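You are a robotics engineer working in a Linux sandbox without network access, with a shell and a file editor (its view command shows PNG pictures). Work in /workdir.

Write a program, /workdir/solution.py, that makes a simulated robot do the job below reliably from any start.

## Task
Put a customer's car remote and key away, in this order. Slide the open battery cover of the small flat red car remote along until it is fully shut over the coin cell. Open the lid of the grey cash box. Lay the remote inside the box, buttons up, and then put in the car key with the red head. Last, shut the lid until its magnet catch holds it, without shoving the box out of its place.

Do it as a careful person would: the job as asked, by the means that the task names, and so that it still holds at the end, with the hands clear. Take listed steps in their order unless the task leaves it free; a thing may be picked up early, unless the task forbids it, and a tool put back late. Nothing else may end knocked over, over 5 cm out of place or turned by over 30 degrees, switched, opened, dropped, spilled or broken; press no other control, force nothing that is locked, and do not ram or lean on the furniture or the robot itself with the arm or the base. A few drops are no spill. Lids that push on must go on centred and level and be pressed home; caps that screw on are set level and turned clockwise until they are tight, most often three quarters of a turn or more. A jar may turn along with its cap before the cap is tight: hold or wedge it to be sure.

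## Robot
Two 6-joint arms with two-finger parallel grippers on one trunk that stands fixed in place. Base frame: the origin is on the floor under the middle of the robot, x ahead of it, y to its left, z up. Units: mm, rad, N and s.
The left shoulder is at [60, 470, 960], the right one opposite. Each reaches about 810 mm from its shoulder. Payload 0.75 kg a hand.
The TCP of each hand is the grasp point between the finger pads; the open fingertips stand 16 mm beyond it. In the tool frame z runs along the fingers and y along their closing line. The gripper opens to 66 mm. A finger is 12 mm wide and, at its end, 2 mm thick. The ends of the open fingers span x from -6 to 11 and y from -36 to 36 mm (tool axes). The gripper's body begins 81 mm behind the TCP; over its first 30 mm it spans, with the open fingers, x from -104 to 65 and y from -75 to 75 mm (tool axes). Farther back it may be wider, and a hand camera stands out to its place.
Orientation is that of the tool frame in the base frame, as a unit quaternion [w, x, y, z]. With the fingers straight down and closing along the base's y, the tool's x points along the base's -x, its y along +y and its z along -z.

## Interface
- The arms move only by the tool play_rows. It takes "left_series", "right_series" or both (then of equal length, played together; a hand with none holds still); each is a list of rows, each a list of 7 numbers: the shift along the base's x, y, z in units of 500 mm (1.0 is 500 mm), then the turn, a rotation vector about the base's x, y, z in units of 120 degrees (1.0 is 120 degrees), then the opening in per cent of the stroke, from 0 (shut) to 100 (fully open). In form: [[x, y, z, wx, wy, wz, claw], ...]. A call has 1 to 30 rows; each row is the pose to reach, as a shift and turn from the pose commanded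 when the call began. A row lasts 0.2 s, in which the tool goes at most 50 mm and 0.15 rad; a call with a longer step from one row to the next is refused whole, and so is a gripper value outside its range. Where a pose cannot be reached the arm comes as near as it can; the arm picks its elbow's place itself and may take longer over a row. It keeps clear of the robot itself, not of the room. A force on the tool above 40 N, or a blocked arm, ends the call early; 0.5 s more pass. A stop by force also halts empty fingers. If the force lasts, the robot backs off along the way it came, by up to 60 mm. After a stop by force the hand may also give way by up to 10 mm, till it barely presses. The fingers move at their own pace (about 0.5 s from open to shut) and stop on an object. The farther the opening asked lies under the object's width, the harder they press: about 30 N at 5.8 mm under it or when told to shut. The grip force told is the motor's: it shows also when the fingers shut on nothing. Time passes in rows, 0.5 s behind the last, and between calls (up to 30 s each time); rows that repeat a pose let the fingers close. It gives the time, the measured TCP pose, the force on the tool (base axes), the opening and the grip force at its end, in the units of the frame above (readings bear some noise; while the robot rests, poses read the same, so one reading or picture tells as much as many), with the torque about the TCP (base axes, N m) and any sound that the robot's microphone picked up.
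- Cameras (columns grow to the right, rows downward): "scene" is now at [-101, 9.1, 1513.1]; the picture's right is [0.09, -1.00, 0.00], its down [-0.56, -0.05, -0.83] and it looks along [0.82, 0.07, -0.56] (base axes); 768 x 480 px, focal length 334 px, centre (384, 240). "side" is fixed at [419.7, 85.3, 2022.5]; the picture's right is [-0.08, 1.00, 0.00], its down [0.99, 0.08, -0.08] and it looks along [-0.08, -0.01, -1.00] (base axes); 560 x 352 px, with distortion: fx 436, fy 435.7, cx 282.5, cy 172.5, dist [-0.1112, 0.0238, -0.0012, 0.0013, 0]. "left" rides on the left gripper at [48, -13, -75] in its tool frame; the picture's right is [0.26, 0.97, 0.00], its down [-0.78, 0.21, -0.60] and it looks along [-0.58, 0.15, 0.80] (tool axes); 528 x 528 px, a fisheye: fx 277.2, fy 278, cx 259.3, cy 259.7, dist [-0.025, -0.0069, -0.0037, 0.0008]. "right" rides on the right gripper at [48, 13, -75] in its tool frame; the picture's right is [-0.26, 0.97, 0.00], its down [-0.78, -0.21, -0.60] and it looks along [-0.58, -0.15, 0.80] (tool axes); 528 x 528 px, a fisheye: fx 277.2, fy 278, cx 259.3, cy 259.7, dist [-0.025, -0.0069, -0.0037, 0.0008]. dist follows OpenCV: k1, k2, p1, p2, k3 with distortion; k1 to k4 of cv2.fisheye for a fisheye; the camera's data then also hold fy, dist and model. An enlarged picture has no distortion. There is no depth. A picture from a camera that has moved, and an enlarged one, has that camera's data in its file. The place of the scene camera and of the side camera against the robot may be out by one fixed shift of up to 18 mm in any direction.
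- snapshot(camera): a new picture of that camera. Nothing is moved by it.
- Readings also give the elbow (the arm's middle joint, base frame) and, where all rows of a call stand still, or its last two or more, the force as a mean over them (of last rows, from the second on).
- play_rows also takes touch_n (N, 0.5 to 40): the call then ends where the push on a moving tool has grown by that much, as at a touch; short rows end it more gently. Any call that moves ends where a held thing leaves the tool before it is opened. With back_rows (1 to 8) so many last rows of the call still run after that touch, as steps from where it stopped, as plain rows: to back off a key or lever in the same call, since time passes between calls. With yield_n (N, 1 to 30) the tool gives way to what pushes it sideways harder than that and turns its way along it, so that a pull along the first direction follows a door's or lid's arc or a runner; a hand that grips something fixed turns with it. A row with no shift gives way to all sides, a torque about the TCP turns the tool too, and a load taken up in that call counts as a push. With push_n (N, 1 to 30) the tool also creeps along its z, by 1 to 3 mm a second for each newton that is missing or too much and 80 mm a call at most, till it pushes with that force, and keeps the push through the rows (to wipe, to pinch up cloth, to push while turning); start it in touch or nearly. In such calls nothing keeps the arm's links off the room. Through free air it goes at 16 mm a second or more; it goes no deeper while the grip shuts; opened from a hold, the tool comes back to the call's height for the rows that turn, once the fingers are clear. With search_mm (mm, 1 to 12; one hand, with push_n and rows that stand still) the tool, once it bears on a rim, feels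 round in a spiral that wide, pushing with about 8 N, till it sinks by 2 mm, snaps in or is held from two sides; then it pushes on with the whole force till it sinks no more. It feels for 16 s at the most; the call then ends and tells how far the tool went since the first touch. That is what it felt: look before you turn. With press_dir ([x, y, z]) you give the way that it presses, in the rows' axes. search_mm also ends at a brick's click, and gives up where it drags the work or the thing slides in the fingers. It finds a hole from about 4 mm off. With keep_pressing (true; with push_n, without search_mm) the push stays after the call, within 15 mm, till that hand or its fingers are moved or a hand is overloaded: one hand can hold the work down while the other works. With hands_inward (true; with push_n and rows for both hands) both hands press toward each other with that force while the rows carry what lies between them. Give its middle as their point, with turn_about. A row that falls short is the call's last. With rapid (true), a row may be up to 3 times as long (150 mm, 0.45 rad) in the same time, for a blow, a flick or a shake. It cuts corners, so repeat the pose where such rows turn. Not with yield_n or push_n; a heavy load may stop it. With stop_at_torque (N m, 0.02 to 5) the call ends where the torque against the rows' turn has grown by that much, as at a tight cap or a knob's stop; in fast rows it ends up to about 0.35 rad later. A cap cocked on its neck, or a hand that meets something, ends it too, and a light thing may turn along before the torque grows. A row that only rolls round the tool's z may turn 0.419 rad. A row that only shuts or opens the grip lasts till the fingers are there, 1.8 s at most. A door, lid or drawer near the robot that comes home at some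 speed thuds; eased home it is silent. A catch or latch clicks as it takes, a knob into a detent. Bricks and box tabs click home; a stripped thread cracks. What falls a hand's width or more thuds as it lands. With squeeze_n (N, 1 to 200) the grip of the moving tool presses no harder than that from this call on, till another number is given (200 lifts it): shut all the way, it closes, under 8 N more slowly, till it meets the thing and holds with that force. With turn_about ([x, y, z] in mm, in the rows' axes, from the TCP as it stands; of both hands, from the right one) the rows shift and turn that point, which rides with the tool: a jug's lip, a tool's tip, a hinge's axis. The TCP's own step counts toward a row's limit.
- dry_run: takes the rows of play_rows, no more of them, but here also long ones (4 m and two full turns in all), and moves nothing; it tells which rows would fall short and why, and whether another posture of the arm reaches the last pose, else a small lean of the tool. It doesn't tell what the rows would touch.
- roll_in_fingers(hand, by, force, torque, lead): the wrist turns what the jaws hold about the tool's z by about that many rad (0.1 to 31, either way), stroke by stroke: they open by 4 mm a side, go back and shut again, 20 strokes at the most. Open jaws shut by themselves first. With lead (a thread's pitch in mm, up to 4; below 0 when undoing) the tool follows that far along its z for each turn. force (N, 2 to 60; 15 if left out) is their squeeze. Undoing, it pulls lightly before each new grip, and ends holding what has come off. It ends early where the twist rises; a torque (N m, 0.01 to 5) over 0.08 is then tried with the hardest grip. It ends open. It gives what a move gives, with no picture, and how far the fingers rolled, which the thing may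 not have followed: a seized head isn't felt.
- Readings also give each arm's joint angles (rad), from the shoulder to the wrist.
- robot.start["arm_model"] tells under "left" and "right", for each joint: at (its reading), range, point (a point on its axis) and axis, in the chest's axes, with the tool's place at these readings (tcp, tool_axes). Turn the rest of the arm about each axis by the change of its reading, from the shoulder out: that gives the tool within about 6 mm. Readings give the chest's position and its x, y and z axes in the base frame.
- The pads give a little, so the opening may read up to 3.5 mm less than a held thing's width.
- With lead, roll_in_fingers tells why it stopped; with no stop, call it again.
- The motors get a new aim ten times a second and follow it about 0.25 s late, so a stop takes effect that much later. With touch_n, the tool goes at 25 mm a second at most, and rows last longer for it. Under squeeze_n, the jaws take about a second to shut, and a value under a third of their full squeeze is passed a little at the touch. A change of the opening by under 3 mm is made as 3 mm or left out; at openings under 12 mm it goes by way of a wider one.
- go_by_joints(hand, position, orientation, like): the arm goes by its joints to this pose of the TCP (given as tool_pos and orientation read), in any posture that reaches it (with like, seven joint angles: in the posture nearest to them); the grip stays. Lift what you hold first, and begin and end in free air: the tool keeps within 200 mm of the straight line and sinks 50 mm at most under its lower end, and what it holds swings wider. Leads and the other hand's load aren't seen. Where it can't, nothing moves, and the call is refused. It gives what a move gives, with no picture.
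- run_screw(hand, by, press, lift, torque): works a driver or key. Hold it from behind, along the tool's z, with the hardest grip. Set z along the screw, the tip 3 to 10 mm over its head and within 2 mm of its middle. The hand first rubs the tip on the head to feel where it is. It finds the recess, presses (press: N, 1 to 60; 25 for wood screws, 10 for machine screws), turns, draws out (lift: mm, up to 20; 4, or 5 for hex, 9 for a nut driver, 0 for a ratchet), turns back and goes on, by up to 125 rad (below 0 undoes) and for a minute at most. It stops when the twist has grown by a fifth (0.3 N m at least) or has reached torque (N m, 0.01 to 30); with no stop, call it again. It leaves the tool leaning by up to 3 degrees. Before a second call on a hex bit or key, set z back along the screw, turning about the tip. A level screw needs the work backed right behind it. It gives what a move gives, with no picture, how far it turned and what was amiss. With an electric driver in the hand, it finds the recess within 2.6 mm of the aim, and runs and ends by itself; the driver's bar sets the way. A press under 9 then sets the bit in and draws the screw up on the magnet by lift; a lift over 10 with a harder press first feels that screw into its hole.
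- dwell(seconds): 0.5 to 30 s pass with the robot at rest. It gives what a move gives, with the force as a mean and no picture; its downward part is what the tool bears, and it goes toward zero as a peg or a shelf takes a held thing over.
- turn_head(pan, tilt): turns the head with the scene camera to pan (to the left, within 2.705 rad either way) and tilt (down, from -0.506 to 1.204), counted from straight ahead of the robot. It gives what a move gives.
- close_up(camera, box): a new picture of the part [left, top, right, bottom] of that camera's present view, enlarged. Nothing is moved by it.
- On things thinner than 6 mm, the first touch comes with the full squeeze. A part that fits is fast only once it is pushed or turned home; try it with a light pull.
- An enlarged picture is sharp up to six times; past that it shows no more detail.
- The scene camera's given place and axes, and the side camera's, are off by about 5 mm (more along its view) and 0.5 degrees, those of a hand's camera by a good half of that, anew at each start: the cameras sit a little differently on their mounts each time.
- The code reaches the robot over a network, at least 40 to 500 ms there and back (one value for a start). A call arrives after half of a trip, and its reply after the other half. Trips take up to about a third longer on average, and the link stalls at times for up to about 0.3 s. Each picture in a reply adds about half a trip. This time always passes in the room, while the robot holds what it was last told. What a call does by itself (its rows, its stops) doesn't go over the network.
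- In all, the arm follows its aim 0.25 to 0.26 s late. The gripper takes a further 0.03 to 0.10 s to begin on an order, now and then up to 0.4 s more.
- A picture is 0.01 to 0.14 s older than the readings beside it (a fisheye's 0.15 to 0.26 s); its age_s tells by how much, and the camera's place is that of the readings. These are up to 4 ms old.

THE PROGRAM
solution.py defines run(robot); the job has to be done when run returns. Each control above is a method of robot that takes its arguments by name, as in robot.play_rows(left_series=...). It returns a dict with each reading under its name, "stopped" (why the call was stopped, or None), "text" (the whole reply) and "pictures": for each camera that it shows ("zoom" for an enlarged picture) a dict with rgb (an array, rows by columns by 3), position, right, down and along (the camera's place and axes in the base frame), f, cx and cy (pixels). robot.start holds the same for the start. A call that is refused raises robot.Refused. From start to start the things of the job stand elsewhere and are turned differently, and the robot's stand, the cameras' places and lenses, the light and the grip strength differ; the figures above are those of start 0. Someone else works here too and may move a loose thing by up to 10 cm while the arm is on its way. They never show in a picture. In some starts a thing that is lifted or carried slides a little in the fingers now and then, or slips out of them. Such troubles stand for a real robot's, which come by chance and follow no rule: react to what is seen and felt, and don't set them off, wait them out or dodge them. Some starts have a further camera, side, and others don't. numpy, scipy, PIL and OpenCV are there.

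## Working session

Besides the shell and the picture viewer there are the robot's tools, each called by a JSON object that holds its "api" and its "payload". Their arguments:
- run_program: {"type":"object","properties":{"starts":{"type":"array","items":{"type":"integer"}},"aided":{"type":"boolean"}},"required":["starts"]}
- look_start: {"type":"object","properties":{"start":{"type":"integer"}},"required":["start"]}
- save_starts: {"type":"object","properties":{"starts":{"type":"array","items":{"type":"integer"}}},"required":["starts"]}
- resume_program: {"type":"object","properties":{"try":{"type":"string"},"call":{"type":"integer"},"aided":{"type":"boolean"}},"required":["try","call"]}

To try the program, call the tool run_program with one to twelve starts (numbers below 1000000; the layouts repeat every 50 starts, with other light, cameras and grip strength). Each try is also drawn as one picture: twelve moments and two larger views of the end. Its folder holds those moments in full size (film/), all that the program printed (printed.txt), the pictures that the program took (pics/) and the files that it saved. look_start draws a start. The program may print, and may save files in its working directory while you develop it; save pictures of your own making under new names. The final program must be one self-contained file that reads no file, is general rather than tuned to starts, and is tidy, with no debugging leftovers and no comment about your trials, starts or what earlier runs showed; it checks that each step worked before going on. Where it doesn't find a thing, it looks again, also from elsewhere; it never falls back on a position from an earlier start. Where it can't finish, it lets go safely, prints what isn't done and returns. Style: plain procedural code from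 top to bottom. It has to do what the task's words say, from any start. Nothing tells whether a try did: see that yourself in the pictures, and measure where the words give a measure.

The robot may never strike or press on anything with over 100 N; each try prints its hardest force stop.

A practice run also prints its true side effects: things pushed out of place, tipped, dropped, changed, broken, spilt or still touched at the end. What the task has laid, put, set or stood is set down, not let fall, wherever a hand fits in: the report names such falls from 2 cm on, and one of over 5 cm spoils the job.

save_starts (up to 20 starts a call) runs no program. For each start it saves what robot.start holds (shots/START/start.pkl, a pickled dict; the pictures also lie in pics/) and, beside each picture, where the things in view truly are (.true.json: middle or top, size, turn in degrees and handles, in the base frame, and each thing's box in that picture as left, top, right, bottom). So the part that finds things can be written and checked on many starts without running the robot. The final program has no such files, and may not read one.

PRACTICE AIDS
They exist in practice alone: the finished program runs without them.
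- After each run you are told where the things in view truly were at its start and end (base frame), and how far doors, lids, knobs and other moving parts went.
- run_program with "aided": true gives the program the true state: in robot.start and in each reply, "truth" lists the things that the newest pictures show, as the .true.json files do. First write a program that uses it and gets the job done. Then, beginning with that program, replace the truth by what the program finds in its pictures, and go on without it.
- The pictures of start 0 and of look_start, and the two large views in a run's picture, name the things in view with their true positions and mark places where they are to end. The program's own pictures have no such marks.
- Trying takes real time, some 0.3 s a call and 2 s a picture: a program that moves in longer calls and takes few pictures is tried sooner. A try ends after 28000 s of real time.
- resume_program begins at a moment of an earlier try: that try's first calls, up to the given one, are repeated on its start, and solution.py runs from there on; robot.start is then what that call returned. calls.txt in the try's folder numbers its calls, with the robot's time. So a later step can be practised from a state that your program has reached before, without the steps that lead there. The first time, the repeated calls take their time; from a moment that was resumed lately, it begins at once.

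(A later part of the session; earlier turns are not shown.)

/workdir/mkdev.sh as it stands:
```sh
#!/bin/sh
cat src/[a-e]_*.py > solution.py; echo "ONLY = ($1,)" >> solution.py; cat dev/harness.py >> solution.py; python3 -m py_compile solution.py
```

```bash
cd /workdir; cat src/e_3lid.py src/e_5job.py
```

```text
# ---------------------------------------------------------------- the lid

def under_tab(tab, back, z, angle=0.0):
    """The pose with the lower fingertip at the wall under the tab, or so far back from there."""
    away = -tab.axes[..., 2] * (1, 1, 0) - 0.4 * EY
    return on_lid(vec(0, -BOX_Y + 2, z), angle) + tab.offset + back * away, tab.axes, 60


def tab_ways(hand):
    """The best ways to put a fingertip under either end of the lid's tab, one from each direction."""
    x, yaw, pitch, roll, flip = combinations((-25, 25), np.arange(-70, 71, 10) * DEG, vec(12, 20, 28) * DEG, (0, -0.35), (1, -1))
    axes = about(2, yaw) @ about(0, -pitch) @ about(1, roll * np.sin(yaw)) @ tool_axes(EY, flip[:, None] * UP)
    offset = x[:, None] * EX + 30 * flip[:, None] * axes[..., 1] - np.clip(40 * axes[:, 1:2, 0], -5, 5) * axes[..., 0]
    tabs = SimpleNamespace(axes=axes, offset=offset)
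    tips = [under_tab(tabs, *at)[0] for at in ((32, 100), (20, 44), (2, 44), (2, TAB_Z, AJAR))]
    q = joints_at(hand, "box", np.stack(tips, 1), axes[:, None])
    cost = path_cost(hand, q[:, :3], 60, blocks(), touching=96) + strain(q[:, 3]) / 2
    cost = varied(cost + 0.1 * (roll == 0) + yaw ** 4 + 8 * (pitch - 12 * DEG) + 0.7 * (x * axes[:, 0, 0] < 0))
    best = 12 * np.arange(len(cost) // 12) + cost.reshape(-1, 12).argmin(1)
    return [SimpleNamespace(x=x[i], axes=axes[i], offset=offset[i], q=q[i], cost=cost[i]) for i in best if cost[i] < cost.min() + 8]


def hold_ways(hand):
    """Ways to hold the box down at either end, each with its joint angles and its cost.

    The shut fingers slant toward the wall, rolled so that one corner of their tip can catch in the seam.
    """
    side, lean, flip = combinations((1, -1), np.arange(-40, 41, 10) * DEG, (1, -1))
    out, slant = side[:, None] * EX, 29 * DEG
    along = -np.cos(slant) * (np.cos(lean)[:, None] * UP + np.sin(lean)[:, None] * np.cross(UP, out)) - np.sin(slant) * out
    axes = tool_axes(along, flip[:, None] * np.cross(out, along)) @ about(2, np.where(lean < 0, 12, -12) * DEG)
    point = BOX_X * out - 40 * EY - 5 * flip[:, None] * axes[..., 0]
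    q = joints_at(hand, "box", np.stack([point + 135 * UP, point + 10 * out + 68 * UP, point + 50 * UP], 1), axes[:, None])
    cost = varied(path_cost(hand, q, 0, blocks(), touching=96) + 3 * lean ** 2 + 2 * (flip < 0))
    return [SimpleNamespace(point=point[i], out=out[i], axes=axes[i], q=q[i, 2], cost=cost[i])
            for i in np.flatnonzero(cost < cost.min() + 20)]


def astride(way, angle, width, depth=CAGE_DEPTH, below=0.0):
    """The pose with the fingers astride the lid's side edge, the lower one so far below its skirt."""
    side, flip, radius, yaw_shut, pitch_shut, yaw_open, pitch_open = way
    share = angle / LID_STOP
    yaw, pitch = yaw_shut + (yaw_open - yaw_shut) * share, pitch_shut + (pitch_open - pitch_shut) * share
    along = np.stack([-side * np.cos(yaw) * np.cos(pitch), np.sin(yaw) * np.cos(pitch), -np.sin(pitch)], -1)
    axes = tool_axes(along, np.multiply.outer(flip, UP))
    edge = np.stack([side * BOX_X, HINGE[1] - radius, HINGE[2] - below + 0 * side], -1)
    tip = edge + along * depth / np.abs(along[..., :1]) + np.asarray(flip * width / 2)[..., None] * axes[..., 1]
    return on_lid(tip, angle), about(0, -angle) @ axes, width


def past_the_front(way, depth=CAGE_DEPTH):
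    """The pose in which the fingers have slid forward along the lid's side edge and let it go."""
    return astride((*way[:2], 205 + 0 * way[2], *way[3:]), 13 * DEG, STROKE, depth)


def plan_swing(hand, tab=None):
    """The best way to take the lid's side edge between the fingers through its whole swing, and its cost.

    Ways in which the hand's camera faces the hinge see more of the box. Without a hand at the tab it is for shutting.
    """
    yaws, pitches = vec(-30, 0, 30) * DEG, vec(-20, 0, 20) * DEG
    ways = combinations((1, -1), (1, -1), (110, 140), yaws, vec(5 if tab else 15, 25) * DEG, yaws, pitches)
    poses = [astride(ways, 12 * DEG, STROKE, depth) if tab else past_the_front(ways, depth) for depth in (-50, 5)]
    poses += [astride(ways, angle * DEG, STROKE) for angle in (20, 40, 60, 80, 105)] + [astride(ways, LID_STOP, STROKE, -50)]
    poses += [(poses[-1][0] + 70 * UP, poses[-1][1])]
    q = joints_at(hand, "box", np.stack([pose[0] for pose in poses], 1), np.stack([pose[1] for pose in poses], 1))
    cost = path_cost(hand, q, STROKE, blocks(without=("box",))) + np.sum(ways[3:] ** 2, 0) + 0.02 * (140 - ways[2])
    cost += 1.5 * (ways[0] * ways[1] < 0)
    if tab:
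        cost += crowding(clearance(hand, q[:, :3], STROKE, [], tab.q[3]).min(-1))
    cost = varied(cost)
    return ways[:, np.argmin(cost)], cost.min()


def plan_opening():
    """The cost, the hand that holds the box and then swings the lid, and the ways to hold, lift and swing."""
    plans = []
    for hand in HANDS:
        holds, pairs = hold_ways(hand), []
        q = np.array([hold.q for hold in holds])
        for tab in tab_ways(OTHER[hand]):
            cost = [hold.cost + 3 * (hold.out[0] * tab.x < 0) for hold in holds]
            cost += sum(crowding(clearance(hand, q, 0, [], other)) for other in tab.q[[0, 1, 3]]) / 2
            pairs.append((tab.cost + cost.min(), holds[np.argmin(cost)], tab))
        for cost, hold, tab in sorted(pairs, key=lambda pair: pair[0])[:3]:
            swing, more = plan_swing(hand, tab)
            plans.append((cost + more, hand, hold, tab, swing))
    return min(plans, key=lambda plan: plan[0])


def better_box_pose():
    """If the hands can't get at the lid, a pose near the box's own place in which they can. Else None."""
    present, attempt, (home, home_axes) = S.things["box"], S.attempt, S.box_home
    S.attempt = 0
    best, least = None, plan_opening()[0] - DETOUR / 2
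    for (far, way), yaw in itertools.product(((0, 0), (30, -50), (30, 0), (30, 50)), (0, 12, -12, 24, -24)):
        if best is None and least < DETOUR:
            break
        S.things["box"] = (home - far * about(2, way * DEG)[:, 0], about(2, yaw * DEG) @ home_axes)
        if all(room_for(name, *present_pose(name))[0] > 6 for name in BLOCK):
            cost = plan_opening()[0] + 0.03 * far + 0.03 * abs(yaw)
            if cost < least:
                best, least = S.things["box"], cost
    S.things["box"], S.attempt = present, attempt
    return best


def meet_wall(hand, pose, inward, force):
    """Moves to a pose at a wall, and on by as much as the hand stayed short of it. Gives that extra shift."""
    move(hand, [pose], 3, force)
    extra = np.clip((pose[0] - in_frame(hand)[0]) @ inward, 0, 8) * inward
    if norm(extra) > 1:
        move(hand, [(pose[0] + extra, *pose[1:])], 3, force)
    return extra


def hold_box(hand, hold):
    """Slides a fingertip down the lid's wall till it catches in the seam, and presses on the rim there."""
    def pose(out, z):
        return hold.point + out * hold.out + z * UP, hold.axes, 0

    if not arrive(hand, "box", *pose(0, 135)):
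        return False
    move(hand, [pose(12, 95)], 12)
    for deeper in (0, 2, 4):
        move(hand, [pose(10, 72)], 12)
        sight(hand, "box")
        deeper += norm(meet_wall(hand, pose(-1 - deeper, 67), -hold.out, -hold.out))
        move(hand, [pose(-4 - deeper, 45)], 2, -2 * hold.out)
        tip = in_frame(hand)[0]
        move(hand, [(tip - 2 * hold.out, hold.axes, 0)], 0.4, -7 * hold.out - HOLD_FORCE * UP)
        if in_frame(hand)[0][2] > tip[2] - 10:
            return True
        shift(hand, 14 * hold.out + 10 * UP, 5)
    return False


def break_catch(hand, tab):
    """Flicks the tab up with a fingertip, so that the magnet lets go before the box can tip, and holds the lid ajar."""
    if not arrive(hand, "box", *under_tab(tab, 32, 100)):
        return False
    for stroke in vec(45, 60, 75, 90) + 4 * S.attempt:
        move(hand, [under_tab(tab, 20, 44)], 12, NO_FORCE)
        sight(hand, "box")
        move(hand, [under_tab(tab, 12, 40)], 4, NO_FORCE, 0)
        extra = meet_wall(hand, under_tab(tab, -1 - min(S.attempt, 2), 40), EY, NO_FORCE)
        flick = under_tab(tab, -3, 40 + stroke), under_tab(tab, -3, 88)
        move(hand, [(tip + extra, axes, width) for tip, axes, width in flick], 140, NO_FORCE, turn_step=1)
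        if (in_frame(hand)[0] - tab.offset)[2] > TAB_Z + 14:
            tip, axes, width = under_tab(tab, -6, TAB_Z, AJAR)
            return move(hand, [(tip + extra, axes, width)], 5, 2 * UP)
        move(hand, [under_tab(tab, 2, 42)], 10, NO_FORCE)
    return False


def seen_ajar(hand):
    """The lid's angle if a box that is ajar fits the hand's picture better than a shut one, else 0."""
    picture = sight(hand, "box", 0, AJAR)
    if picture is None or best_fit(picture, *picture["pose"], SIGHTED, read_tip(hand), 0.0)[2] > picture["quality"]:
        return 0.0
    return picture["lid"]


def swing_lid(hand, way, start, end):
    """Swings the lid between the fingers, which close in on it while it is upright."""
    widths = ((40 * DEG, 70 * DEG), (STROKE, 48))
    return move(hand, [astride(way, a, np.interp(a, *widths)) for a in np.linspace(start, end, 12)], 8, NO_FORCE)


def open_lid():
    """One hand holds the box down and the other frees the lid; then the first swings it open."""
    survey(("box", "remote", "key"))
    if S.lid:
        return True
    for _ in range(3):
        for name in ("remote", "key"):
            put_within_reach(name, stowing_cost(name))
        pose = better_box_pose()
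        if pose is None:
            break
        move_box(*pose)
    _, hand, hold, tab, way = plan_opening()
    lifter, angle = OTHER[hand], 0.0
    if not hold_box(hand, hold):
        return False
    if break_catch(lifter, tab):
        stay(hand, 0, 3)
        shift(hand, 25 * hold.out + 30 * UP, 8)
        S.lid = AJAR
        tip, axes, _ = astride(way, AJAR, STROKE, -50)
        if arrive(hand, "box", tip + 50 * UP, axes, STROKE, AJAR):
            move(hand, [astride(way, AJAR, STROKE, -28, 13)], 12)
            angle = seen_ajar(hand)
        if angle < 12 * DEG:
            move(lifter, [under_tab(tab, 0, TAB_Z, AJAR / 2), under_tab(tab, 25, TAB_Z, AJAR / 2)], 5, NO_FORCE)
    if angle < 12 * DEG:
        S.lid = 0.0
        return False
    move(hand, [astride(way, angle, STROKE, -10, 13), astride(way, angle, STROKE, below=13)], 5, NO_FORCE)
    move(hand, [astride(way, angle + 5 * DEG, STROKE)], 4, 3 * UP)
    shift(lifter, -60 * tab.axes[:, 2] * (1, 1, 0), 10)
    swing_lid(hand, way, angle + 5 * DEG, 100 * DEG)
    move(hand, [astride(way, LID_STOP, STROKE, below=18)], 5, NO_FORCE)
    move(hand, [astride(way, LID_STOP, STROKE, -50, 18)], 10, NO_FORCE)
    S.lid = LID_STOP
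    shift(lifter, 60 * UP, 20)
    survey(("box",))
    return S.lid > 0


def shut_lid():
    """Swings the lid nearly shut on a finger, which stays clear of the rim, and slides that off for the catch to take it.

    The finger leaves by the front: drawn out sideways, its pad would hook the lid's skirt and drag the box.
    """
    survey(("box",))
    if S.lid:
        (way, _), hand = min(((plan_swing(hand), hand) for hand in HANDS), key=lambda plan: plan[0][1])
        tip, axes, _ = astride(way, LID_STOP, STROKE, -50, 18)
        if not arrive(hand, "box", tip + 70 * UP, axes, STROKE, LID_STOP):
            return False
        move(hand, [(tip, axes, STROKE)], 12)
        sight(hand, "box", 0, LID_STOP)
        move(hand, [astride(way, LID_STOP, STROKE, -20, 18), astride(way, LID_STOP, STROKE, below=18)], 8)
        swing_lid(hand, way, 98 * DEG, AJAR * 140 / way[2])
        S.heard = ""
        move(hand, [past_the_front(way)], 5, UP)
        tip, axes, _ = past_the_front(way, -50)
        move(hand, [(tip + 20 * UP, axes, STROKE)], 12, NO_FORCE)
        survey(("box",))
        if S.lid or "click" in S.heard:
            return not S.lid
    pose = present_pose("box")
    plan = cheapest(presses("box"), way_costs("box", presses("box"), *pose, 0.0), *pose)
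    return press_on("box", plan, 14) and shift(plan.hand, 60 * plan.away, 10)


# ---------------------------------------------------------------- the job

def set_up(robot):
    S.robot, S.reply, S.things, S.lid, S.heard, S.attempt = robot, robot.start, {}, 0.0, "", 0
    S.head_shift, S.box_home, S.worked = np.zeros(3), None, False
    S.chance = np.random.default_rng(0)
    S.tip = {hand: np.zeros(3) for hand in HANDS}
    S.command = {hand: (*read_pose(hand), read_width(hand)) for hand in HANDS}
    S.tip = {hand: find_fingertips(hand) for hand in HANDS}
    S.force = {hand: NO_FORCE for hand in HANDS}
    S.load = {hand: NO_LOAD for hand in HANDS}
    S.tilt = {hand: np.eye(3) for hand in HANDS}
    S.frame = {hand: (np.zeros(3), np.eye(3)) for hand in HANDS}
    S.lag = {hand: (np.column_stack([(0, 10, 12, 0, 0, 0), (4, 19, 10, 5, 7, 4)]) / 1000,
                    np.tile(np.diag([6e-3, 4e-3]) ** 2, (6, 1, 1))) for hand in HANDS}
    S.reply = robot.turn_head(pan=0.1, tilt=0.8)


def let_go():
    """Opens the fingers and draws the hands back from whatever they are at."""
    for hand in HANDS:
        S.load[hand] = NO_LOAD
        if read_tip(hand)[2] < BENCH + 230:
            stay(hand, max(S.command[hand][2], min(read_width(hand) + 14, STROKE)), 3)
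            along = in_frame(hand)[1][:, 2]
            shift(hand, -50 * along if along[2] > -0.6 else 70 * UP - 10 * along, 10)


def box_in_place():
    (place, axes), (home, home_axes) = S.things["box"], S.box_home
    return norm(place - home) < 9 and abs(yaw_of(home_axes.T @ axes)) < 4 * DEG


def leave_box_in_place():
    """Slides the shut box back if it has shifted."""
    survey(("box",))
    if not box_in_place():
        move_box(*S.box_home)
    return box_in_place()


STEPS = (("shutting the battery cover", shut_cover), ("opening the box", open_lid),
         ("laying the remote in the box", lambda: stow("remote")), ("putting the key in the box", lambda: stow("key")),
         ("shutting the box", shut_lid), ("leaving the box in its place", leave_box_in_place))


def run(robot):
    set_up(robot)
    for number, (_, step) in enumerate(STEPS):
        try:
            if number == 0:
                align_head_camera()
            for S.attempt in range(8):
                if step():
                    break
                let_go()
            else:
                raise Stuck("eight attempts failed")
        except (Stuck, robot.Refused) as trouble:
            print(f"Not done: {', '.join(what for what, _ in STEPS[number:])} ({trouble}).")
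            break
    for hand in HANDS:
        go_home(hand)
```

```bash
cd /workdir; cat runs/060_start93/log.txt | head -120; cat dev/flicks.py; ls dev
```

```text
    5  travel r e [-4.  -4.1  8.6] q [0.0, -0.14, 1.39, 0.0, 1.89, 0.0]
    5 survey#0 @4 {'b': [419, 7, -48]} lid 0 | lid -0.0 piv [495.0, 50.0, 934.0] cov 24.0 rem [453.0, -207.0, 886.0] key [524.0, 225.0, 883.0]
   10  travel l e [ 1.1 -1.2  0.4] q [-0.92, 0.43, 1.01, 0.0, 1.19, -0.01]
   10 sight#1 box ok q0.86 lid0 d [16.1 -8.9 -6.8] tilt [ 2.7 -0.7  0. ] tip [-71.1  -6.4 207.2]
   16  travel l e [-3.4 -0.9  5.6] q [0.0, -0.14, 1.39, 0.0, 1.89, 0.0]
   20  travel r e [ -5.7   2.  -10.9] q [0.92, 0.43, 1.03, 0.0, 1.18, -0.0]
   20 sight#2 box ok q0.75 lid0 d [ 12.4 -15.    0.1] tilt [1.6 3.  0. ] tip [ -8.7 -68.9 189.1]
   26  travel r e [-1.9 -0.4  5.8] q [0.0, -0.14, 1.39, 0.0, 1.89, 0.0]
   26 survey#3 @12 {'b': [419, 7, -48]} lid 0 | lid -0.0 piv [495.0, 50.0, 934.0] cov 24.0 rem [453.0, -207.0, 886.0] key [524.0, 225.0, 883.0]
   26 survey#4 @16 {'b': [434, -5, -48], 'r': [465, -207, 92], 'k': [542, 243, -133]} lid 0 | lid -0.0 piv [495.0, 50.0, 934.0] cov 24.0 rem [453.0, -207.0, 886.0] key [524.0, 225.0, 883.0]
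   34  travel r e [-4.5  5.7 -7.4] q [0.62, 0.52, 1.13, -0.07, 1.39, -0.97]
   34 sight#5 remote ok q0.95 lid0 d [-13.2   0.8  -4.7] tilt [2.8 3.  0. ] tip [  4.4   5.3 102.3]
   36  move r at [-1.7 21.8 51.4] w65.9 g0 F[ 12 -15   1] e [-1.7  5.3 -3.6]
   36 sight#6 remote ok q0.90 lid0 d [-13.6   2.   -4.2] tilt [1.4 2.6 0. ] tip [-3.  21.3 50.9]
   36 cover 24.6 24.0
   39  move r at [-0.7  0.6 31.6] w0.0 g26 F[-9 13 -1] e [-0.7  0.9  1.6]
   39 sight#8 remote ok q0.99 lid0 d [-13.2   2.1  -2.7] tilt [2.2 4.5 0. ] tip [-0.9  1.  30.2]
   41  move r at [-0.3  0.9 19.2] w0.0 g26 F[-10  15  -2] e [-0.3  1.5 -0.8]
   42  move r at [-0.3  0.1 14.5] w0.0 g25 F[ 5 -6 20] e [-0.3  0.7 -0.5]
   44  move r at [-2.4 23.7 14.5] w0.0 g25 F[ 10 -14   7] e [-2.4  0.7 -0.5]
   46  move r at [-3.3 24.2 40.9] w0.0 g26 F[ 3 -3 -8] e [-1.   0.4  1.4]
   47  move r at [-0.7 18.6 56.2] w65.9 g0 F[-9 15 -4] e [-0.7  2.1  1.2]
   47 sight#9 remote ok q0.86 lid0 d [-18.1   1.   -4.2] tilt [1.5 1.9 0. ] tip [ 0.4 13.7 57.7]
   47 cover 4.4 4.1
   50  move r at [-2.1 22.4 27.4] w49.9 g0 F[ 12 -15   0] e [-2.1  0.2 -0.6]
   50 sight#11 remote ok q0.88 lid0 d [-18.3   0.   -4.7] tilt [0.5 1.5 0. ] tip [-1.2 22.2 27.8]
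   51  move r at [-0.3 22.3 16.9] w49.9 g0 F[ 2 -3  7] e [-0.3  0.3 -0.1]
   53  move r at [-0.  21.8 10.7] w49.9 g0 F[ 2 -1 14] e [-0.  -0.2  0.7]
   54  stay r at [-0.2 20.6 11. ] w44.5 g1 F[ 5 -9  8]
   55  grip 38 r at [ 0.  20.8 11.1] w41.0 g9 F[  7 -10   9]
   57  grip 35 r at [ 0.3 21.5 11.7] w35.8 g3 F[-1  1  4]
   58  grip 32 r at [ 0.6 21.7 11.8] w33.9 g6 F[ 2 -3  6]
   58 HEARD thud
   60  grip 29 r at [ 0.4 21.7 12.7] w30.7 g7 F[-3  1  4]
   61  stay r at [ 0.9 21.5 12.7] w46.1 g0 F[-3  4 -2]
   63  move r at [ 2.6 20.2 39.6] w46.1 g0 F[ -1  -1 -10] e [ 1.7 -1.3  1.9]
   64  move r at [ 3.  15.  56.5] w65.9 g0 F[-10  13  -3] e [ 3.  -1.4  1.5]
   64 sight#12 remote ok q0.89 lid0 d [-14.6   1.2  -4.1] tilt [1.6 2.7 0. ] tip [ 1.8 18.7 56. ]
   64 cover 0.0 0.0
   66  move r at [ 3.3 20.5 95.2] w65.9 g0 F[ 2 -4 -6] e [ 1.5 -0.1 -0.8]
   66 == shut-bat True [431 -7 -48]
   70  travel r e [-0.  -4.4  4.4] q [0.0, -0.14, 1.39, 0.0, 1.89, 0.0]
   70 survey#14 @50 {'b': [434, -5, -48], 'r': [463, -207, 91], 'k': [542, 243, -133]} lid 0 | lid -0.0 piv [495.0, 50.0, 934.0] cov 0.0 rem [452.0, -207.0, 886.0] key [524.0, 225.0, 883.0]
   70 plan 0.7 left hold [-129.3  -41.    -2.4] [ 4.8  0.  -8.7] tab -25.0 [ 0.   9.8 -2.1] way [ -1.  -1. 140.] [-30.   5.   0.  20.]
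   86  travel l e [ -0.5   0.5 -10.2] q [-1.05, 0.25, 1.49, 0.13, 0.91, 2.67]
   86 sight#15 box ok q0.88 lid0 d [ 1.8 -1.4 -2.2] tilt [0.5 3.  0. ] tip [-129.5  -49.5  124.7]
   88  move l at [-142.4  -39.3   89.1] w0.0 g26 F[17 -2  1] e [-1.1  1.7 -3.5]
   90  move l at [-139.3  -41.3   66.1] w0.0 g26 F[3 1 8] e [ 0.  -0.2 -3.5]
   90 sight#16 box ok q0.77 lid0 d [-4.2 -4.8 -6.2] tilt [0.3 4.3 0. ] tip [-137.6  -37.    70.1]
   92  move l at [-126.2  -39.9   67.4] w0.0 g26 F[-7 -1  2] e [2.1 1.2 2.7]
   96  move l at [-124.4  -39.6   48.2] w0.0 g26 F[-5  1 11] e [0.9 1.4 5.6]
   98  move l at [-123.2  -39.4   48.5] w0.0 g26 F[-18   2  21] e [-0.8  0.2  0.2]
   98 hold_box l True 0 lid -0.0
  108  travel r e [-15.7   6.6 -13.9] q [1.17, 0.21, 2.12, -2.4, 0.67, -2.1]
  108 sight#18 box ok q0.90 lid0 d [ 15.3 -24.2  -0.7] tilt [2.1 2.  0. ] tip [ -61.7 -125.9  116.2]
  112  move r at [ -32.6 -107.5   73.1] w60.2 g0 F[ 3 -8  6] e [-7.6 -4.2 -0.3]
  112 sight#19 box ok q0.81 lid0 d [ 17.7 -25.4   0.2] tilt [2.7 1.3 0. ] tip [ -34.2 -108.9   72.1]
  115  move r at [-32.1 -96.8  67.5] w60.2 g0 F[  5 -10   6] e [-7.1 -4.5 -1.9]
  118  move r at [-32.6 -77.7  66.9] w60.2 g0 F[  4 -11   3] e [-7.6 -3.4 -2.5]
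  119  move r at [-32.5 -74.4  66.6] w60.2 g0 F[  4 -10   5] e [-7.5 -3.4 -2.8]
  120  move r at [-28.9 -72.2 107.6] w60.8 g2 F[ -1   0 -17] e [-3.9 -3.9 -9.7]
  123  move r at [-29.8 -55.1 150.4] w60.2 g0 F[ -1   0 -10] e [-4.8 -1.8  7.6]
  123 break_catch r True 1 lid -0.0
  125  stay l at [-131.3  -37.9   18.9] w0.0 g26 F[ 3  1 -3]
  126  move l at [-159.   -36.5   46.9] w0.0 g26 F[16  1 -3] e [-2.7  1.4 -2. ]
  137  travel l e [ -0.8   5.1 -11.9] q [-0.64, 0.06, 2.26, -2.31, 0.95, 0.68]
  137 sight#21 box ok q0.59 lid4 d [  7.4 -14.2  -1.6] tilt [ 1.7 -7.3  0. ] tip [-190.6   -9.   172.3]
  141  move l at [-149.5  -22.8  119.8] w65.9 g0 F[-11  -2   7] e [-0.6  3.9 -0.9]
  141 sight#22 box ok q0.49 lid9 d [15.7 -8.6  4.3] tilt [-1.2 -4.3  0. ] tip [-150.9  -31.4  114. ]
  141 ajar 0 lid -0.0
  148  move r at [ -33.7 -112.3  116.1] w60.2 g0 F[-4 13 -6] e [-8.7 -5.   1.5]
  148 == open-box False [449 0 -47]
  150  stay l at [-149.2  -30.5  111.6] w65.9 g0 F[ 6  2 -4]
  152  move l at [-197.4  -10.5  114.2] w65.9 g0 F[ 13   2 -11] e [-2.9 -0.9 -0.2]
  153  stay r at [ -42.1 -116.1  115.5] w64.3 g0 F[-2  5 -5]
  155  move r at [ -48.6 -169.8  130.6] w64.3 g0 F[-6 12 -4] e [-8.3 -4.9  4.6]
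  161  travel l e [-0.2  9.8  5.9] q [0.0, -0.14, 1.39, 0.0, 1.89, 0.0]
  172  travel r e [ 1.6 -7.3  7.9] q [0.0, -0.14, 1.39, 0.0, 1.89, 0.0]
  172 survey#24 @94 {'b': [452, 2, -47], 'r': [463, -207, 91], 'k': [542, 243, -133]} lid 0 | lid -0.0 piv [512.0, 58.0, 935.0] cov 0.0 rem [452.0, -207.0, 886.0] key [524.0, 225.0, 883.0]
  172 plan 1.9 left hold [-129.3  -41.    -2.4] [ 4.8  0.  -8.7] tab -25.0 [ 1.7  9.6 -2.1] way [ -1.  -1. 140.] [-30.   5.   0.  20.]
  187  travel l e [ -0.7   1.7 -11.9] q [-1.01, 0.27, 1.47, 0.12, 0.91, 2.69]
  187 sight#25 box ok q0.93 lid0 d [-1.6 -4.1 -6. ] tilt [2.3 0.9 0. ] tip [-130.5  -44.1  126.7]
  190  move l at [-145.   -39.5   86. ] w0.0 g26 F[18 -3  1] e [-3.7  1.6 -6.6]
  191  move l at [-139.3  -39.6   64.2] w0.0 g26 F[1 1 7] e [-0.1  1.4 -5.4]
  191 sight#26 box ok q0.88 lid0 d [-4.9 -6.5 -6.6] tilt [2.5 1.8 0. ] tip [-138.8  -36.6   64.9]
  194  move l at [-125.   -39.9   69.6] w0.0 g26 F[-16   3  -4] e [3.3 1.1 4.9]
  197  move l at [-122.   -41.2   48.4] w0.0 g26 F[ 1  0 11] e [ 3.3 -0.2  5.8]
  199  move l at [-119.2  -41.3   48.7] w0.0 g25 F[-22   0  17] e [ 0.7 -0.1  0.3]
  199 hold_box l True 1 lid -0.0
  210  travel r e [-17.2   5.4  -9.1] q [1.21, 0.28, 2.02, -2.14, 0.76, -2.27]
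  210 sight#28 box ok q0.86 lid0 d [ 18.  -29.1  -2. ] tilt [2.3 1.9 0. ] tip [ -68.3 -125.6  122.2]
  213  move r at [ -32.8 -108.7   68.7] w61.1 g0 F[-1 -1  7] e [-10.4  -4.7  -4.6]
  213 sight#29 box ok q0.73 lid0 d [ 20.4 -30.1  -1. ] tilt [2.7 1.1 0. ] tip [ -33.7 -110.3   67.7]
  217  move r at [-30.3 -96.7  65.7] w61.1 g0 F[  4 -11   6] e [-9.2 -3.6 -3.6]
  220  move r at [-29.7 -77.8  62.4] w61.1 g0 F[  4 -11   6] e [-11.1  -3.8  -7. ]
  221  move r at [-28.3 -74.3  62.8] w61.4 g1 F[  4 -16   3] e [-9.6 -4.1 -6.5]
  223  move r at [-27.1 -71.5 102.2] w59.8 g2 F[ -2   1 -16] e [ -8.6  -2.7 -15.2]
  226  move r at [-27.7 -56.8 134.8] w59.8 g2 F[ -2   0 -16] e [-9.7 -2.9 -8. ]
  226 break_catch r True 2 lid 0.1
  228  stay l at [-122.3  -38.4   23.5] w0.0 g25 F[-7  1 -7]
  229  move l at [-148.8  -36.8   53.1] w0.0 g26 F[17 -1 -2] e [-1.5  1.6 -0.3]
  240  travel l e [-5.5  0.4 -2.1] q [-0.6, 0.08, 2.23, -2.29, 0.96, 0.67]
  240 sight#31 box NONE q0.38 lid15 d [0. 0. 0.] tilt [0. 0. 0.] tip [-174.9  -15.5  180.5]
  245  move r at [ -34.  -111.5  114. ] w58.9 g0 F[-6 14 -6] e [-10.8  -3.6  -0.6]
  245 == open-box False [471 8 -46]
  247  stay l at [-174.7  -13.6  176.8] w65.6 g0 F[  3   3 -10]
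  249  move l at [-222.5    8.7  184.9] w65.6 g0 F[14  1 -3] e [-2.1  2.3  6.5]
  250  stay r at [ -43.1 -114.6  112. ] w65.9 g0 F[-2  3 -3]
  252  move r at [ -59.4 -166.2  125. ] w65.9 g0 F[-5 12 -5] e [-9.9 -3.3  1.8]
  257  travel l e [-3.5  8.3 11.8] q [0.0, -0.14, 1.39, 0.0, 1.89, 0.0]
  268  travel r e [ 2.  -5.9  6.8] q [0.0, -0.14, 1.39, 0.0, 1.89, 0.0]
  268 survey#32 @135 {'b': [474, 10, -46], 'r': [463, -207, 91], 'k': [542, 243, -133]} lid 0 | lid -0.0 piv [533.0, 68.0, 935.0] cov 0.0 rem [452.0, -207.0, 886.0] key [524.0, 225.0, 883.0]
  268 plan 2.3 left hold [-129.3  -41.    -2.4] [ 4.8  0.  -8.7] tab -25.0 [ 1.7  9.6 -2.1] way [ -1.  -1. 140.] [-30.  25.   0.   0.]
  283  travel l e [ 0.3  3.3 -1.8] q [-0.96, 0.29, 1.44, 0.1, 0.91, 2.73]
  283 sight#33 box ok q1.00 lid0 d [-1.8 -5.3 -6.1] tilt [2.6 1.2 0. ] tip [-131.6  -41.7  136.9]
  285  move l at [-143.1  -41.9   92.2] w0.0 g26 F[ 3 -1  7] e [-1.8 -0.8 -0.5]
  287  move l at [-139.5  -42.8   70.2] w0.0 g26 F[ 2 -1  8] e [-0.2 -1.7  0.6]
  287 sight#34 box ok q1.00 lid0 d [-4.4 -6.7 -6.9] tilt [2.2 2.1 0. ] tip [-138.7  -40.7   71. ]
  290  move l at [-124.   -43.1   70. ] w0.0 g26 F[-19   0  -2] e [ 4.2 -2.   5.4]
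  293  move l at [-120.6  -43.9   48.6] w0.0 g26 F[ 1 -1 10] e [ 4.7 -2.9  6. ]
import re,glob,sys,numpy as np
def nums(s): return np.array([float(x) for x in re.findall(r'-?\d+\.?\d*',s)])
def mv(l): 
    m=re.search(r'at \[(.*?)\].*F\[(.*?)\] e \[(.*?)\]',l); return [nums(g) for g in m.groups()]
for f in [f for a in sys.argv[1:] for f in sorted(glob.glob(f'/workdir/runs/{a}/log.txt'))]:
    L=open(f).read().split('\n'); name=f.split('/')[-2].replace('_start',':')[1:]
    for i,l in enumerate(L):
        if ' plan ' in l: p=i
        if ' hold_box ' in l:
            h=i; s=[j for j in range(p,i) if 'sight#' in L[j]][1:]
            H=' '.join(f"{mv(L[j+1])[2][0]*np.sign(mv(L[j+1])[0][0]):+.1f}/{mv(L[j+2])[0][2]:.0f}" for j in s if 'move' in L[j+1] and 'move' in L[j+2])+' '+l.split()[3][0]
            if 'False' in l: print(name,'H',H)
        if ' break_catch ' in l:
            z=nums(L[p].split('tab')[1].split('way')[0]); s=[j for j in range(h,i) if 'sight#' in L[j]][1:]; o=''
            for j in s:
                M=[mv(x) for x in L[j+1:j+4] if ' move' in x]; q=re.search(r'q(\S+)',L[j])[1]
                o+=f" | q{q} ey{M[0][2][1]:+.1f} ez{M[0][2][2]:+.0f} > ey{M[1][2][1]:+.1f} ez{M[1][2][2]:+.0f}"
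            print(name,'H',H,f"yaw{np.degrees(np.arctan2(-z[1],z[2])):3.0f}",o,'LID',l.split()[-1])
base.py
e1.py
e10.py
e11.py
e12.py
e13.py
e14.py
e15.py
e16.py
e17.py
e2.py
e3.py
e4.py
e5.py
e6.py
e7.py
e8.py
e9.py
exp.py
fit.py
flicks.py
hand.py
harness.py
kin.py
lib.py
mont.py
mot.py
off.py
p1.py
p2.py
p3.py
p4.py
p5.py
rect.py
replay.py
rs.py
see.py
shove.py
sr.py
sub.py
t1.py
t10.py
t11.py
t12.py
t13.py
t14.py
t15.py
t16.py
t17.py
t18.py
t19.py
t2.py
t20.py
t21.py
t22.py
t23.py
t24.py
t25.py
t26.py
t27.py
t28.py
t29.py
t3.py
t30.py
t31.py
t4.py
t5.py
t6.py
t7.py
t8.py
t9.py
trace.py
truth.py
vs.py
w.py
x1.py
x2.py
x3.py
x4.py
x5.py
x6.py
x7.py
x8.py
```

```bash
cd /workdir; sed -n 120,200p runs/060_start93/log.txt; cat dev/harness.py; cat dev/trace.py; cat mkres.sh
```

```text
  293  move l at [-120.6  -43.9   48.6] w0.0 g26 F[ 1 -1 10] e [ 4.7 -2.9  6. ]
  295  move l at [-117.8  -44.2   48.9] w0.0 g26 F[-21   2  18] e [ 0.8 -0.2  0.3]
  295 hold_box l True 2 lid -0.0
  305  travel r e [-14.6   6.7 -14. ] q [1.14, 0.32, 1.97, -2.23, 0.7, -2.16]
  305 sight#36 box ok q0.86 lid0 d [ 18.4 -30.7  -1.1] tilt [2.5 2.1 0. ] tip [ -68.  -121.1  116.1]
  309  move r at [ -28.6 -107.6   69.3] w59.8 g0 F[-1  1  8] e [-8.  -3.3 -3.7]
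  309 sight#37 box ok q0.85 lid0 d [ 20.8 -30.8  -0.9] tilt [2.9 1.1 0. ] tip [ -29.2 -109.6   69.2]
  312  move r at [-27.4 -97.4  64.3] w59.8 g0 F[  2 -10   5] e [-8.2 -3.9 -4.7]
  315  move r at [-24.3 -75.5  65. ] w59.8 g0 F[  2 -12   3] e [-7.6 -2.5 -4. ]
  317  move r at [-23.6 -74.   63.7] w59.8 g0 F[  2 -14   5] e [-6.9 -3.5 -5.3]
  318  move r at [-25.1 -72.5 100.9] w60.8 g3 F[ -1   2 -16] e [ -8.4  -2.  -16.1]
  321  move r at [-25.  -57.9 132.7] w60.8 g3 F[ -2   1 -17] e [-8.8 -2.3 -9.8]
  321 break_catch r True 3 lid 0.1
  322  stay l at [-122.3  -44.8   21.4] w0.0 g26 F[-6  1 -6]
  324  move l at [-148.5  -46.8   51.5] w0.0 g26 F[18 -1 -3] e [-1.2 -2.   0.1]
  335  travel l e [-0.5  0.3 -1.9] q [-0.52, 0.05, 2.03, -1.81, 0.8, 0.2]
  335 sight#39 box NONE q0.39 lid14 d [0. 0. 0.] tilt [0. 0. 0.] tip [-165.1  -10.9  192. ]
  341  move r at [ -31.1 -111.9  114.3] w59.8 g0 F[-3 14 -5] e [-9.6 -3.6  0.1]
  341 == open-box False [489 13 -45]
  342  stay l at [-163.6   -3.3  186.6] w65.9 g0 F[ 8  4 -6]
  344  move l at [-206.6   20.6  204.9] w65.9 g0 F[14  2 -1] e [0.5 2.4 6.3]
  346  stay r at [ -38.3 -114.   113.4] w64.0 g0 F[-2  8 -3]
  348  move r at [ -55.6 -165.5  129. ] w64.0 g0 F[-5 13 -5] e [-10.1  -3.3   4.4]
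  352  travel l e [-0.5  1.6  8.6] q [0.0, -0.14, 1.39, 0.0, 1.89, 0.0]
  362  travel r e [ 3.  -5.7  7.2] q [0.0, -0.14, 1.39, 0.0, 1.89, 0.0]
  362 survey#40 @176 {'b': [491, 16, -45], 'r': [463, -207, 91], 'k': [542, 243, -133]} lid 0 | lid -0.0 piv [550.0, 74.0, 935.0] cov 0.0 rem [452.0, -207.0, 886.0] key [524.0, 225.0, 883.0]
  362 plan 2.7 left hold [-129.3  -40.2   -2.6] [ 4.8  3.  -8.2] tab -25.0 [ 3.3  9.2 -2.1] way [ -1.  -1. 140.] [-30.  25.   0.   0.]
  377  travel l e [-3.6 -0.8 -3.7] q [-1.09, 0.37, 1.38, 0.52, 1.03, 2.54]
  377 sight#41 box ok q0.90 lid0 d [ 3.6  1.  -1.5] tilt [1.8 1.6 0. ] tip [-131.2  -51.5  130.2]
  379  move l at [-139.1  -38.9   98.6] w0.0 g26 F[17 -6  1] e [2.1 1.2 6.2]
  381  move l at [-141.8  -40.2   71.8] w0.0 g25 F[2 0 7] e [-2.5 -0.1  2.4]
  381 sight#42 box ok q0.99 lid0 d [ 0.9 -0.4 -0.9] tilt [1.4 2.4 0. ] tip [-140.3  -39.8   71.2]
  384  move l at [-123.7  -40.3   66.5] w0.0 g25 F[-16   2   0] e [ 4.6 -0.1  2.1]
  387  move l at [-122.1  -41.7   44.2] w0.0 g26 F[-6  0  6] e [ 3.2 -1.5  1.8]
  389  move l at [-118.   -41.9   44.6] w0.0 g26 F[-22   3  18] e [ 2.1 -0.2  0.4]
  389 hold_box l True 3 lid -0.0
  399  travel r e [-15.    7.1 -12.5] q [1.18, 0.4, 1.85, -1.98, 0.81, -2.27]
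  399 sight#44 box ok q0.89 lid0 d [ 15.8 -29.   -2.6] tilt [2.5 1.9 0. ] tip [ -67.6 -120.9  118.7]
  403  move r at [ -30.8 -107.4   71.4] w61.1 g0 F[-1  2  7] e [-9.2 -1.8 -1.1]
  403 sight#45 box ok q0.91 lid0 d [ 17.6 -30.   -2.1] tilt [3.  1.1 0. ] tip [ -32.  -108.3   70.9]
  406  move r at [-28.2 -96.6  67.7] w61.1 g0 F[  3 -12   5] e [-9.3 -1.5 -0.9]
  408  move r at [-23.  -76.6  66.8] w61.1 g0 F[  3 -17   5] e [-9.1 -1.4 -1.8]
  410  move r at [-23.  -76.2  66.7] w61.4 g0 F[  1 -10   5] e [-9.1 -2.3 -1.9]
  411  move r at [-20.9 -77.1 113.7] w61.4 g1 F[ -1   2 -11] e [-7.  -3.2 -2.8]
  414  move r at [-24.4 -61.2 145.8] w61.4 g1 F[ -2  -2 -11] e [-11.5  -2.2   3.8]
  414 break_catch r True 4 lid 20.9
  415  stay l at [-122.3  -42.    15.9] w0.0 g26 F[-7  2 -6]
  417  move l at [-148.   -39.8   45.5] w0.0 g25 F[17 -4 -4] e [-0.7  2.1 -0.3]
  428  travel l e [ 3.3  6.1 -9.9] q [-0.49, 0.08, 2.0, -1.8, 0.81, 0.2]
  428 sight#47 box ok q0.71 lid22 d [  1.  -18.8  -0.2] tilt [-0.4 -3.1  0. ] tip [-180.8   -0.   184.1]
  432  move l at [-141.2  -27.8  130.6] w65.9 g0 F[-13  -4   3] e [ 1.4 -0.3  4. ]
  432 sight#48 box ok q0.85 lid23 d [  5.2 -19.1   2.4] tilt [-0.6 -4.3  0. ] tip [-144.9  -27.7  128.1]
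  432 ajar 23 lid 23.6
  438  move l at [-81. -54. 118.] w65.9 g0 F[-14   1   3] e [ 1.9  2.4 -3.9]
  441  move l at [-83.6 -46.4 149. ] w65.9 g0 F[  5  -2 -12] e [-0.2 -4.3  3.1]
  443  move r at [ -51.1 -117.2  159.6] w61.1 g0 F[-5 15 -4] e [-9.2 -2.   4.1]
  451  move l at [-91.4 134.7 185.4] w49.0 g0 F[-12  -6   0] e [ 1.1  0.8 -3.2]
  452  move l at [-94.  137.8 180.1] w65.9 g0 F[14  8 -6] e [-1.   0.6 -5.3]
  455  move l at [-175.9  132.4  187.6] w65.9 g0 F[14  5 -5] e [-0.9 -4.9  2.2]
  456  move r at [ -59.3 -121.9  225.5] w61.1 g0 F[-1  2 -9] e [-8.2 -2.5  5.3]
  464  travel l e [-6.1  2.7  7.8] q [0.0, -0.14, 1.39, 0.0, 1.89, 0.0]
  475  travel r e [ 2.2 -4.8  8.9] q [0.0, -0.14, 1.39, 0.0, 1.89, 0.0]
  475 survey#50 @222 {'b': [508, 18, -46]} lid 105 | lid 105.0 piv [564.0, 75.0, 935.0] cov 0.0 rem [452.0, -207.0, 886.0] key [524.0, 225.0, 883.0]
  475 == open-box True [502 15 -46]
  475 survey#51 @225 {'b': [508, 18, -46], 'r': [463, -207, 91]} lid 105 | lid 105.0 piv [564.0, 75.0, 935.0] cov 0.0 rem [452.0, -207.0, 886.0] key [524.0, 225.0, 883.0]
  487  travel r e [-9.2  5.3 -6.7] q [0.81, 0.26, 1.66, -0.62, 0.82, -2.02]
  487 sight#52 remote ok q0.98 lid0 d [-11.9  -8.4  -8.1] tilt [2.5 3.3 0. ] tip [ 12.6  16.9 100.5]
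  489  move r at [-1.9  8.6 37.9] w64.0 g0 F[3 0 8] e [-1.9  4.1 -1.1]
  489 sight#53 remote ok q0.99 lid0 d [-11.7  -8.8  -7.9] tilt [2.2 3.4 0. ] tip [-1.5  8.9 37.7]
  491  move r at [ 0.3 -2.6 12.7] w64.0 g0 F[-6  8  3] e [ 0.3  1.4 -1.4]
  493  move r at [-0.7 -2.2  4.8] w63.0 g0 F[ 0  4 18] e [-0.7  1.8  4.8]
  494  stay r at [-1.1 -1.8  5. ] w64.0 g0 F[ 5 -5  0]
  496  grip 30.0 r at [-0.7 -1.4  5.1] w39.0 g32 F[ 8 -6  2]
  499  move r at [ 1.5 15.1 81.1] w39.0 g31 F[ 1 -3 -9] e [ 1.5  0.  -0.9]
  504  travel r e [ 0.   0.4 -9.5] q [0.93, 0.81, 0.87, -0.14, 0.82, -2.92]
  504 sight#54 box ok q0.81 lid105 d [ -3.  -10.7  -6.5] tilt [2.2 3.8 0. ] tip [-45.7  -6.7  83.1]
  508  move r at [-30.   -0.6  18.6] w39.0 g32 F[  4 -21   1] e [10.  -1.1 -3.5]
  511  move r at [-30.8   3.1   9.7] w39.0 g32 F[  3 -18  10] e [ 9.2 -0.9  5.7]
  513  stay r at [-26.3   3.2   9.9] w54.7 g0 F[-2 10  1]
  515  move r at [-20.7 -15.1  75.3] w54.4 g0 F[ 1  0 -8] e [ 5.6 -1.2 -4.6]
  515 sight#55 remote ok q0.99 lid0 d [0. 0. 0.] tilt [1.5 4.5 0. ] tip [-10.2  17.8  70.4]


# ================================================================ dev harness
import pickle, traceback
np.set_printoptions(suppress=True, precision=1, linewidth=200)
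DEV = SimpleNamespace(log=[], pics=[], T={}, short=[], peak=0, n=0, ckpt={}, quiet=False)
def note(*a, short=False):
    t = f"{S.reply.get('clock', 0):5.0f} " + " ".join(str(x) for x in a); DEV.log.append(t)
    if short: DEV.short.append(t.strip())
class Spy:
    def __init__(self, robot): self.r, self.start, self.Refused = robot, robot.start, robot.Refused; self.take(robot.start)
    def take(self, r):
        for t in r.get('truth', []): DEV.T.setdefault(t['name'], {}).update(t)
    def __getattr__(self, name):
        def call(**kw):
            r = getattr(self.r, name)(**kw); self.take(r); DEV.n += 1
            if r.get('stopped'): note('STOP', r['stopped'][:90], short=True)
            for k in r:
                if 'out of reach' in k or 'clear of' in k: note('SHORT', k[:5], r[k][:90], short=True)
            if r.get('heard'): note('HEARD', r['heard'], short=True)
            return r
        return call
def true_state():
    T = DEV.T
    if 'cash box lid' not in T: return ''
    g = lambda n, k: T.get(n, {}).get(k)
    return f"lid {g('cash box lid','now')} piv {g('cash box lid','pivot')} cov {g('red car remote battery cover','now')} rem {g('red car remote','centre')} key {g('car key','centre')}"
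def keep(tag, picture, hand=None, **more):
    DEV.pics.append((tag, {k: v for k, v in picture.items() if k not in ('red', 'is_red', 'light', 'warm', 'clear')},
                     dict({k: v for k, v in S.reply.items() if k != 'pictures'}, T=pickle.loads(pickle.dumps(DEV.T)), tip=S.tip, hand=hand, lid=S.lid,
                          frame=S.frame.get(hand), tilt=S.tilt.get(hand), things=dict(S.things), **more)))
def wrapped(name, after):
    f = globals()[name]
    def g(*a, **k):
        r = f(*a, **k); after(r, *a, **k); return r
    g.__name__ = name; globals()[name] = g
def hand_txt(h): return f"{h[0]} at {in_frame(h)[0]} w{read_width(h):.1f} g{S.reply[h+'_grip_force']:.0f} F{np.round(vec(*S.reply[h+'_contact_force'])@S.frame[h][1]).astype(int)}"
wrapped('move', lambda r, h, goals, *a, **k: note(' move', hand_txt(h), 'e', in_frame(h)[0] - goals[-1][0]))
wrapped('stay', lambda r, h, *a, **k: note(' stay', hand_txt(h)))
wrapped('grip', lambda r, h, *a, **k: note(' grip', a[0], hand_txt(h)))
wrapped('travel', lambda r, h, goal, *w: note(' travel', h[0], 'e', read_tip(h) - pose_at(h, goal)[0], 'q', np.round(goal, 2).tolist()))
wrapped('fit', lambda r, *a, **k: setattr(DEV, 'q', r[2]))
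wrapped('snapshot', lambda r, cam: setattr(DEV, 'pic', r))
def after_sight(r, h, name, within=0, lid=0.0):
    keep(f"{len(DEV.pics)}_{name}", DEV.pic, h, name=name, seen_lid=lid)
    note(f'sight#{len(DEV.pics)-1}', name, 'ok' if r is not None else 'NONE', f"q{DEV.pic.get('quality', 0):.2f} lid{DEV.pic.get('lid', 0) / DEG:.0f}", 'd', S.frame[h][0] - S.things.get(name, S.frame[h])[0], 'tilt', rotvec_of(S.tilt[h]) / DEG, 'tip', in_frame(h)[0], short=r is None)
wrapped('sight', after_sight)
def after_survey(r, names):
    keep(f"{len(DEV.pics)}_scene", S.view)
    DEV.ckpt[DEV.n] = pickle.dumps({k: v for k, v in vars(S).items() if k not in ('robot', 'reply', 'view', 'cover_gap')})
    note(f'survey#{len(DEV.pics)-1} @{DEV.n}', {n[0]: [*np.round(S.things[n][0][:2]).astype(int).tolist(), round(yaw_of(S.things[n][1]) / DEG)] for n in names}, 'lid', round(S.lid / DEG), '|', true_state())
wrapped('survey', after_survey)
def peek(tag):
    keep(f"{len(DEV.pics)}_{tag}", S.robot.snapshot(camera='scene')['pictures']['scene']); return true_state()
for n in ('drag', 'carry'): wrapped(n, lambda r, name, plan, n=n: note(n, name, plan.hand[0], f'c{plan.cost:.0f}', r, short=True))
for n in ('hold_box', 'break_catch'): wrapped(n, lambda r, h, p, n=n: note(n, h[0], r, DEV.flicks, peek(n).split(' piv')[0], short=True))
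DEV.flicks = 0
wrapped('move', lambda r, h, goals, step, *a, **k: setattr(DEV, 'flicks', DEV.flicks + (step > 100)))
wrapped('plan_opening', lambda r: DEV.quiet or note('plan', round(r[0], 1), r[1], 'hold', r[2].point, r[2].axes[:, 2] * 10, 'tab', r[3].x, r[3].axes[:, 2] * 10, 'way', r[4][:3], r[4][3:] / DEG))
_bbp = better_box_pose
def better_box_pose():
    DEV.quiet = True; r = _bbp(); DEV.quiet = False; return r
def after_cover(r, close, *pose):
    keep(f"{len(DEV.pics)}_zoom", close, pose=pose); note('cover', round(r, 1), DEV.T.get('red car remote battery cover', {}).get('now'), short=True)
wrapped('cover_gap', after_cover)
wrapped('seen_ajar', lambda r, h: note('ajar', round(r / DEG), peek('ajar').split(' piv')[0], short=True))
wrapped('move_box', lambda r, p, a: note('move_box off', (S.things['box'][0] - p)[:2], round(yaw_of(a.T @ S.things['box'][1]) / DEG, 1), short=True))
def timed(what, step):
    def g():
        r = step(); b = DEV.T['cash box']; note('==', what.split()[0][:4] + '-' + what.split()[2][:3], r, f"[{b['centre'][0]:.0f} {b['centre'][1]:.0f} {b['yaw']:.0f}]", short=True); return r
    return what, g
STEPS = [timed(*s) for i, s in enumerate(STEPS) if i in ONLY]
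real_run = run
def resumed(state, n):
    global set_up, align_head_camera
    def set_up(robot):
        vars(S).update(pickle.loads(state)); S.robot, S.reply, S.attempt = robot, robot.start, 0; DEV.n = n
    align_head_camera = lambda: None
def box_truth():
    b = DEV.T.get('cash box', {}); l = DEV.T.get('cash box lid', {})
    return f"box {b.get('centre')} lid {l.get('now')} piv {l.get('pivot')} axis {l.get('axis')}"
def watch(hand, tag):
    for h in (hand, OTHER[hand]): keep(f"{len(DEV.pics)}_{tag}", S.robot.snapshot(camera=h)['pictures'][h], h)
    peek(tag); note(f'  watch#{len(DEV.pics)-3}', tag, box_truth(), '|', hand_txt(OTHER[hand]))
def run(robot):
    try: real_run(Spy(robot))
    except Exception: DEV.short.append(traceback.format_exc()[-600:])
    open('log.txt', 'w').write("\n".join(DEV.log) + "\n"); pickle.dump(DEV.pics, open('log.pkl', 'wb')); pickle.dump(DEV.ckpt, open('ckpt.pkl', 'wb'))
    print("; ".join(DEV.short))

def box_now():
    l = DEV.T['cash box lid']; ex = -vec(*l['axis']); ey = np.cross(UP, ex); return vec(*l['pivot']) - 86.5 * ey, np.column_stack([ex, ey])
def traced(r, h, *a, **k):
    for cam in ('scene', h): keep(f"{len(DEV.pics)}_t", S.robot.snapshot(camera=cam)['pictures'][cam], None if cam == 'scene' else h)
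    c, ax = box_now(); DEV.c0 = getattr(DEV, 'c0', c)
    note(f'    trace#{len(DEV.pics)-2}', (c - DEV.c0) @ ax, 'yaw', round(np.degrees(np.arctan2(ax[1, 0], ax[0, 0])), 1), 'lid', DEV.T['cash box lid']['now'])
for n in ('move', 'stay', 'travel'): wrapped(n, traced)
#!/bin/sh
# mkres.sh steps run call
sh mkdev.sh $1; python3 -c "
import pickle;print('resumed(%r, %d)'%(pickle.load(open('runs/$2/ckpt.pkl','rb'))[$3],$3))" >> solution.py
```

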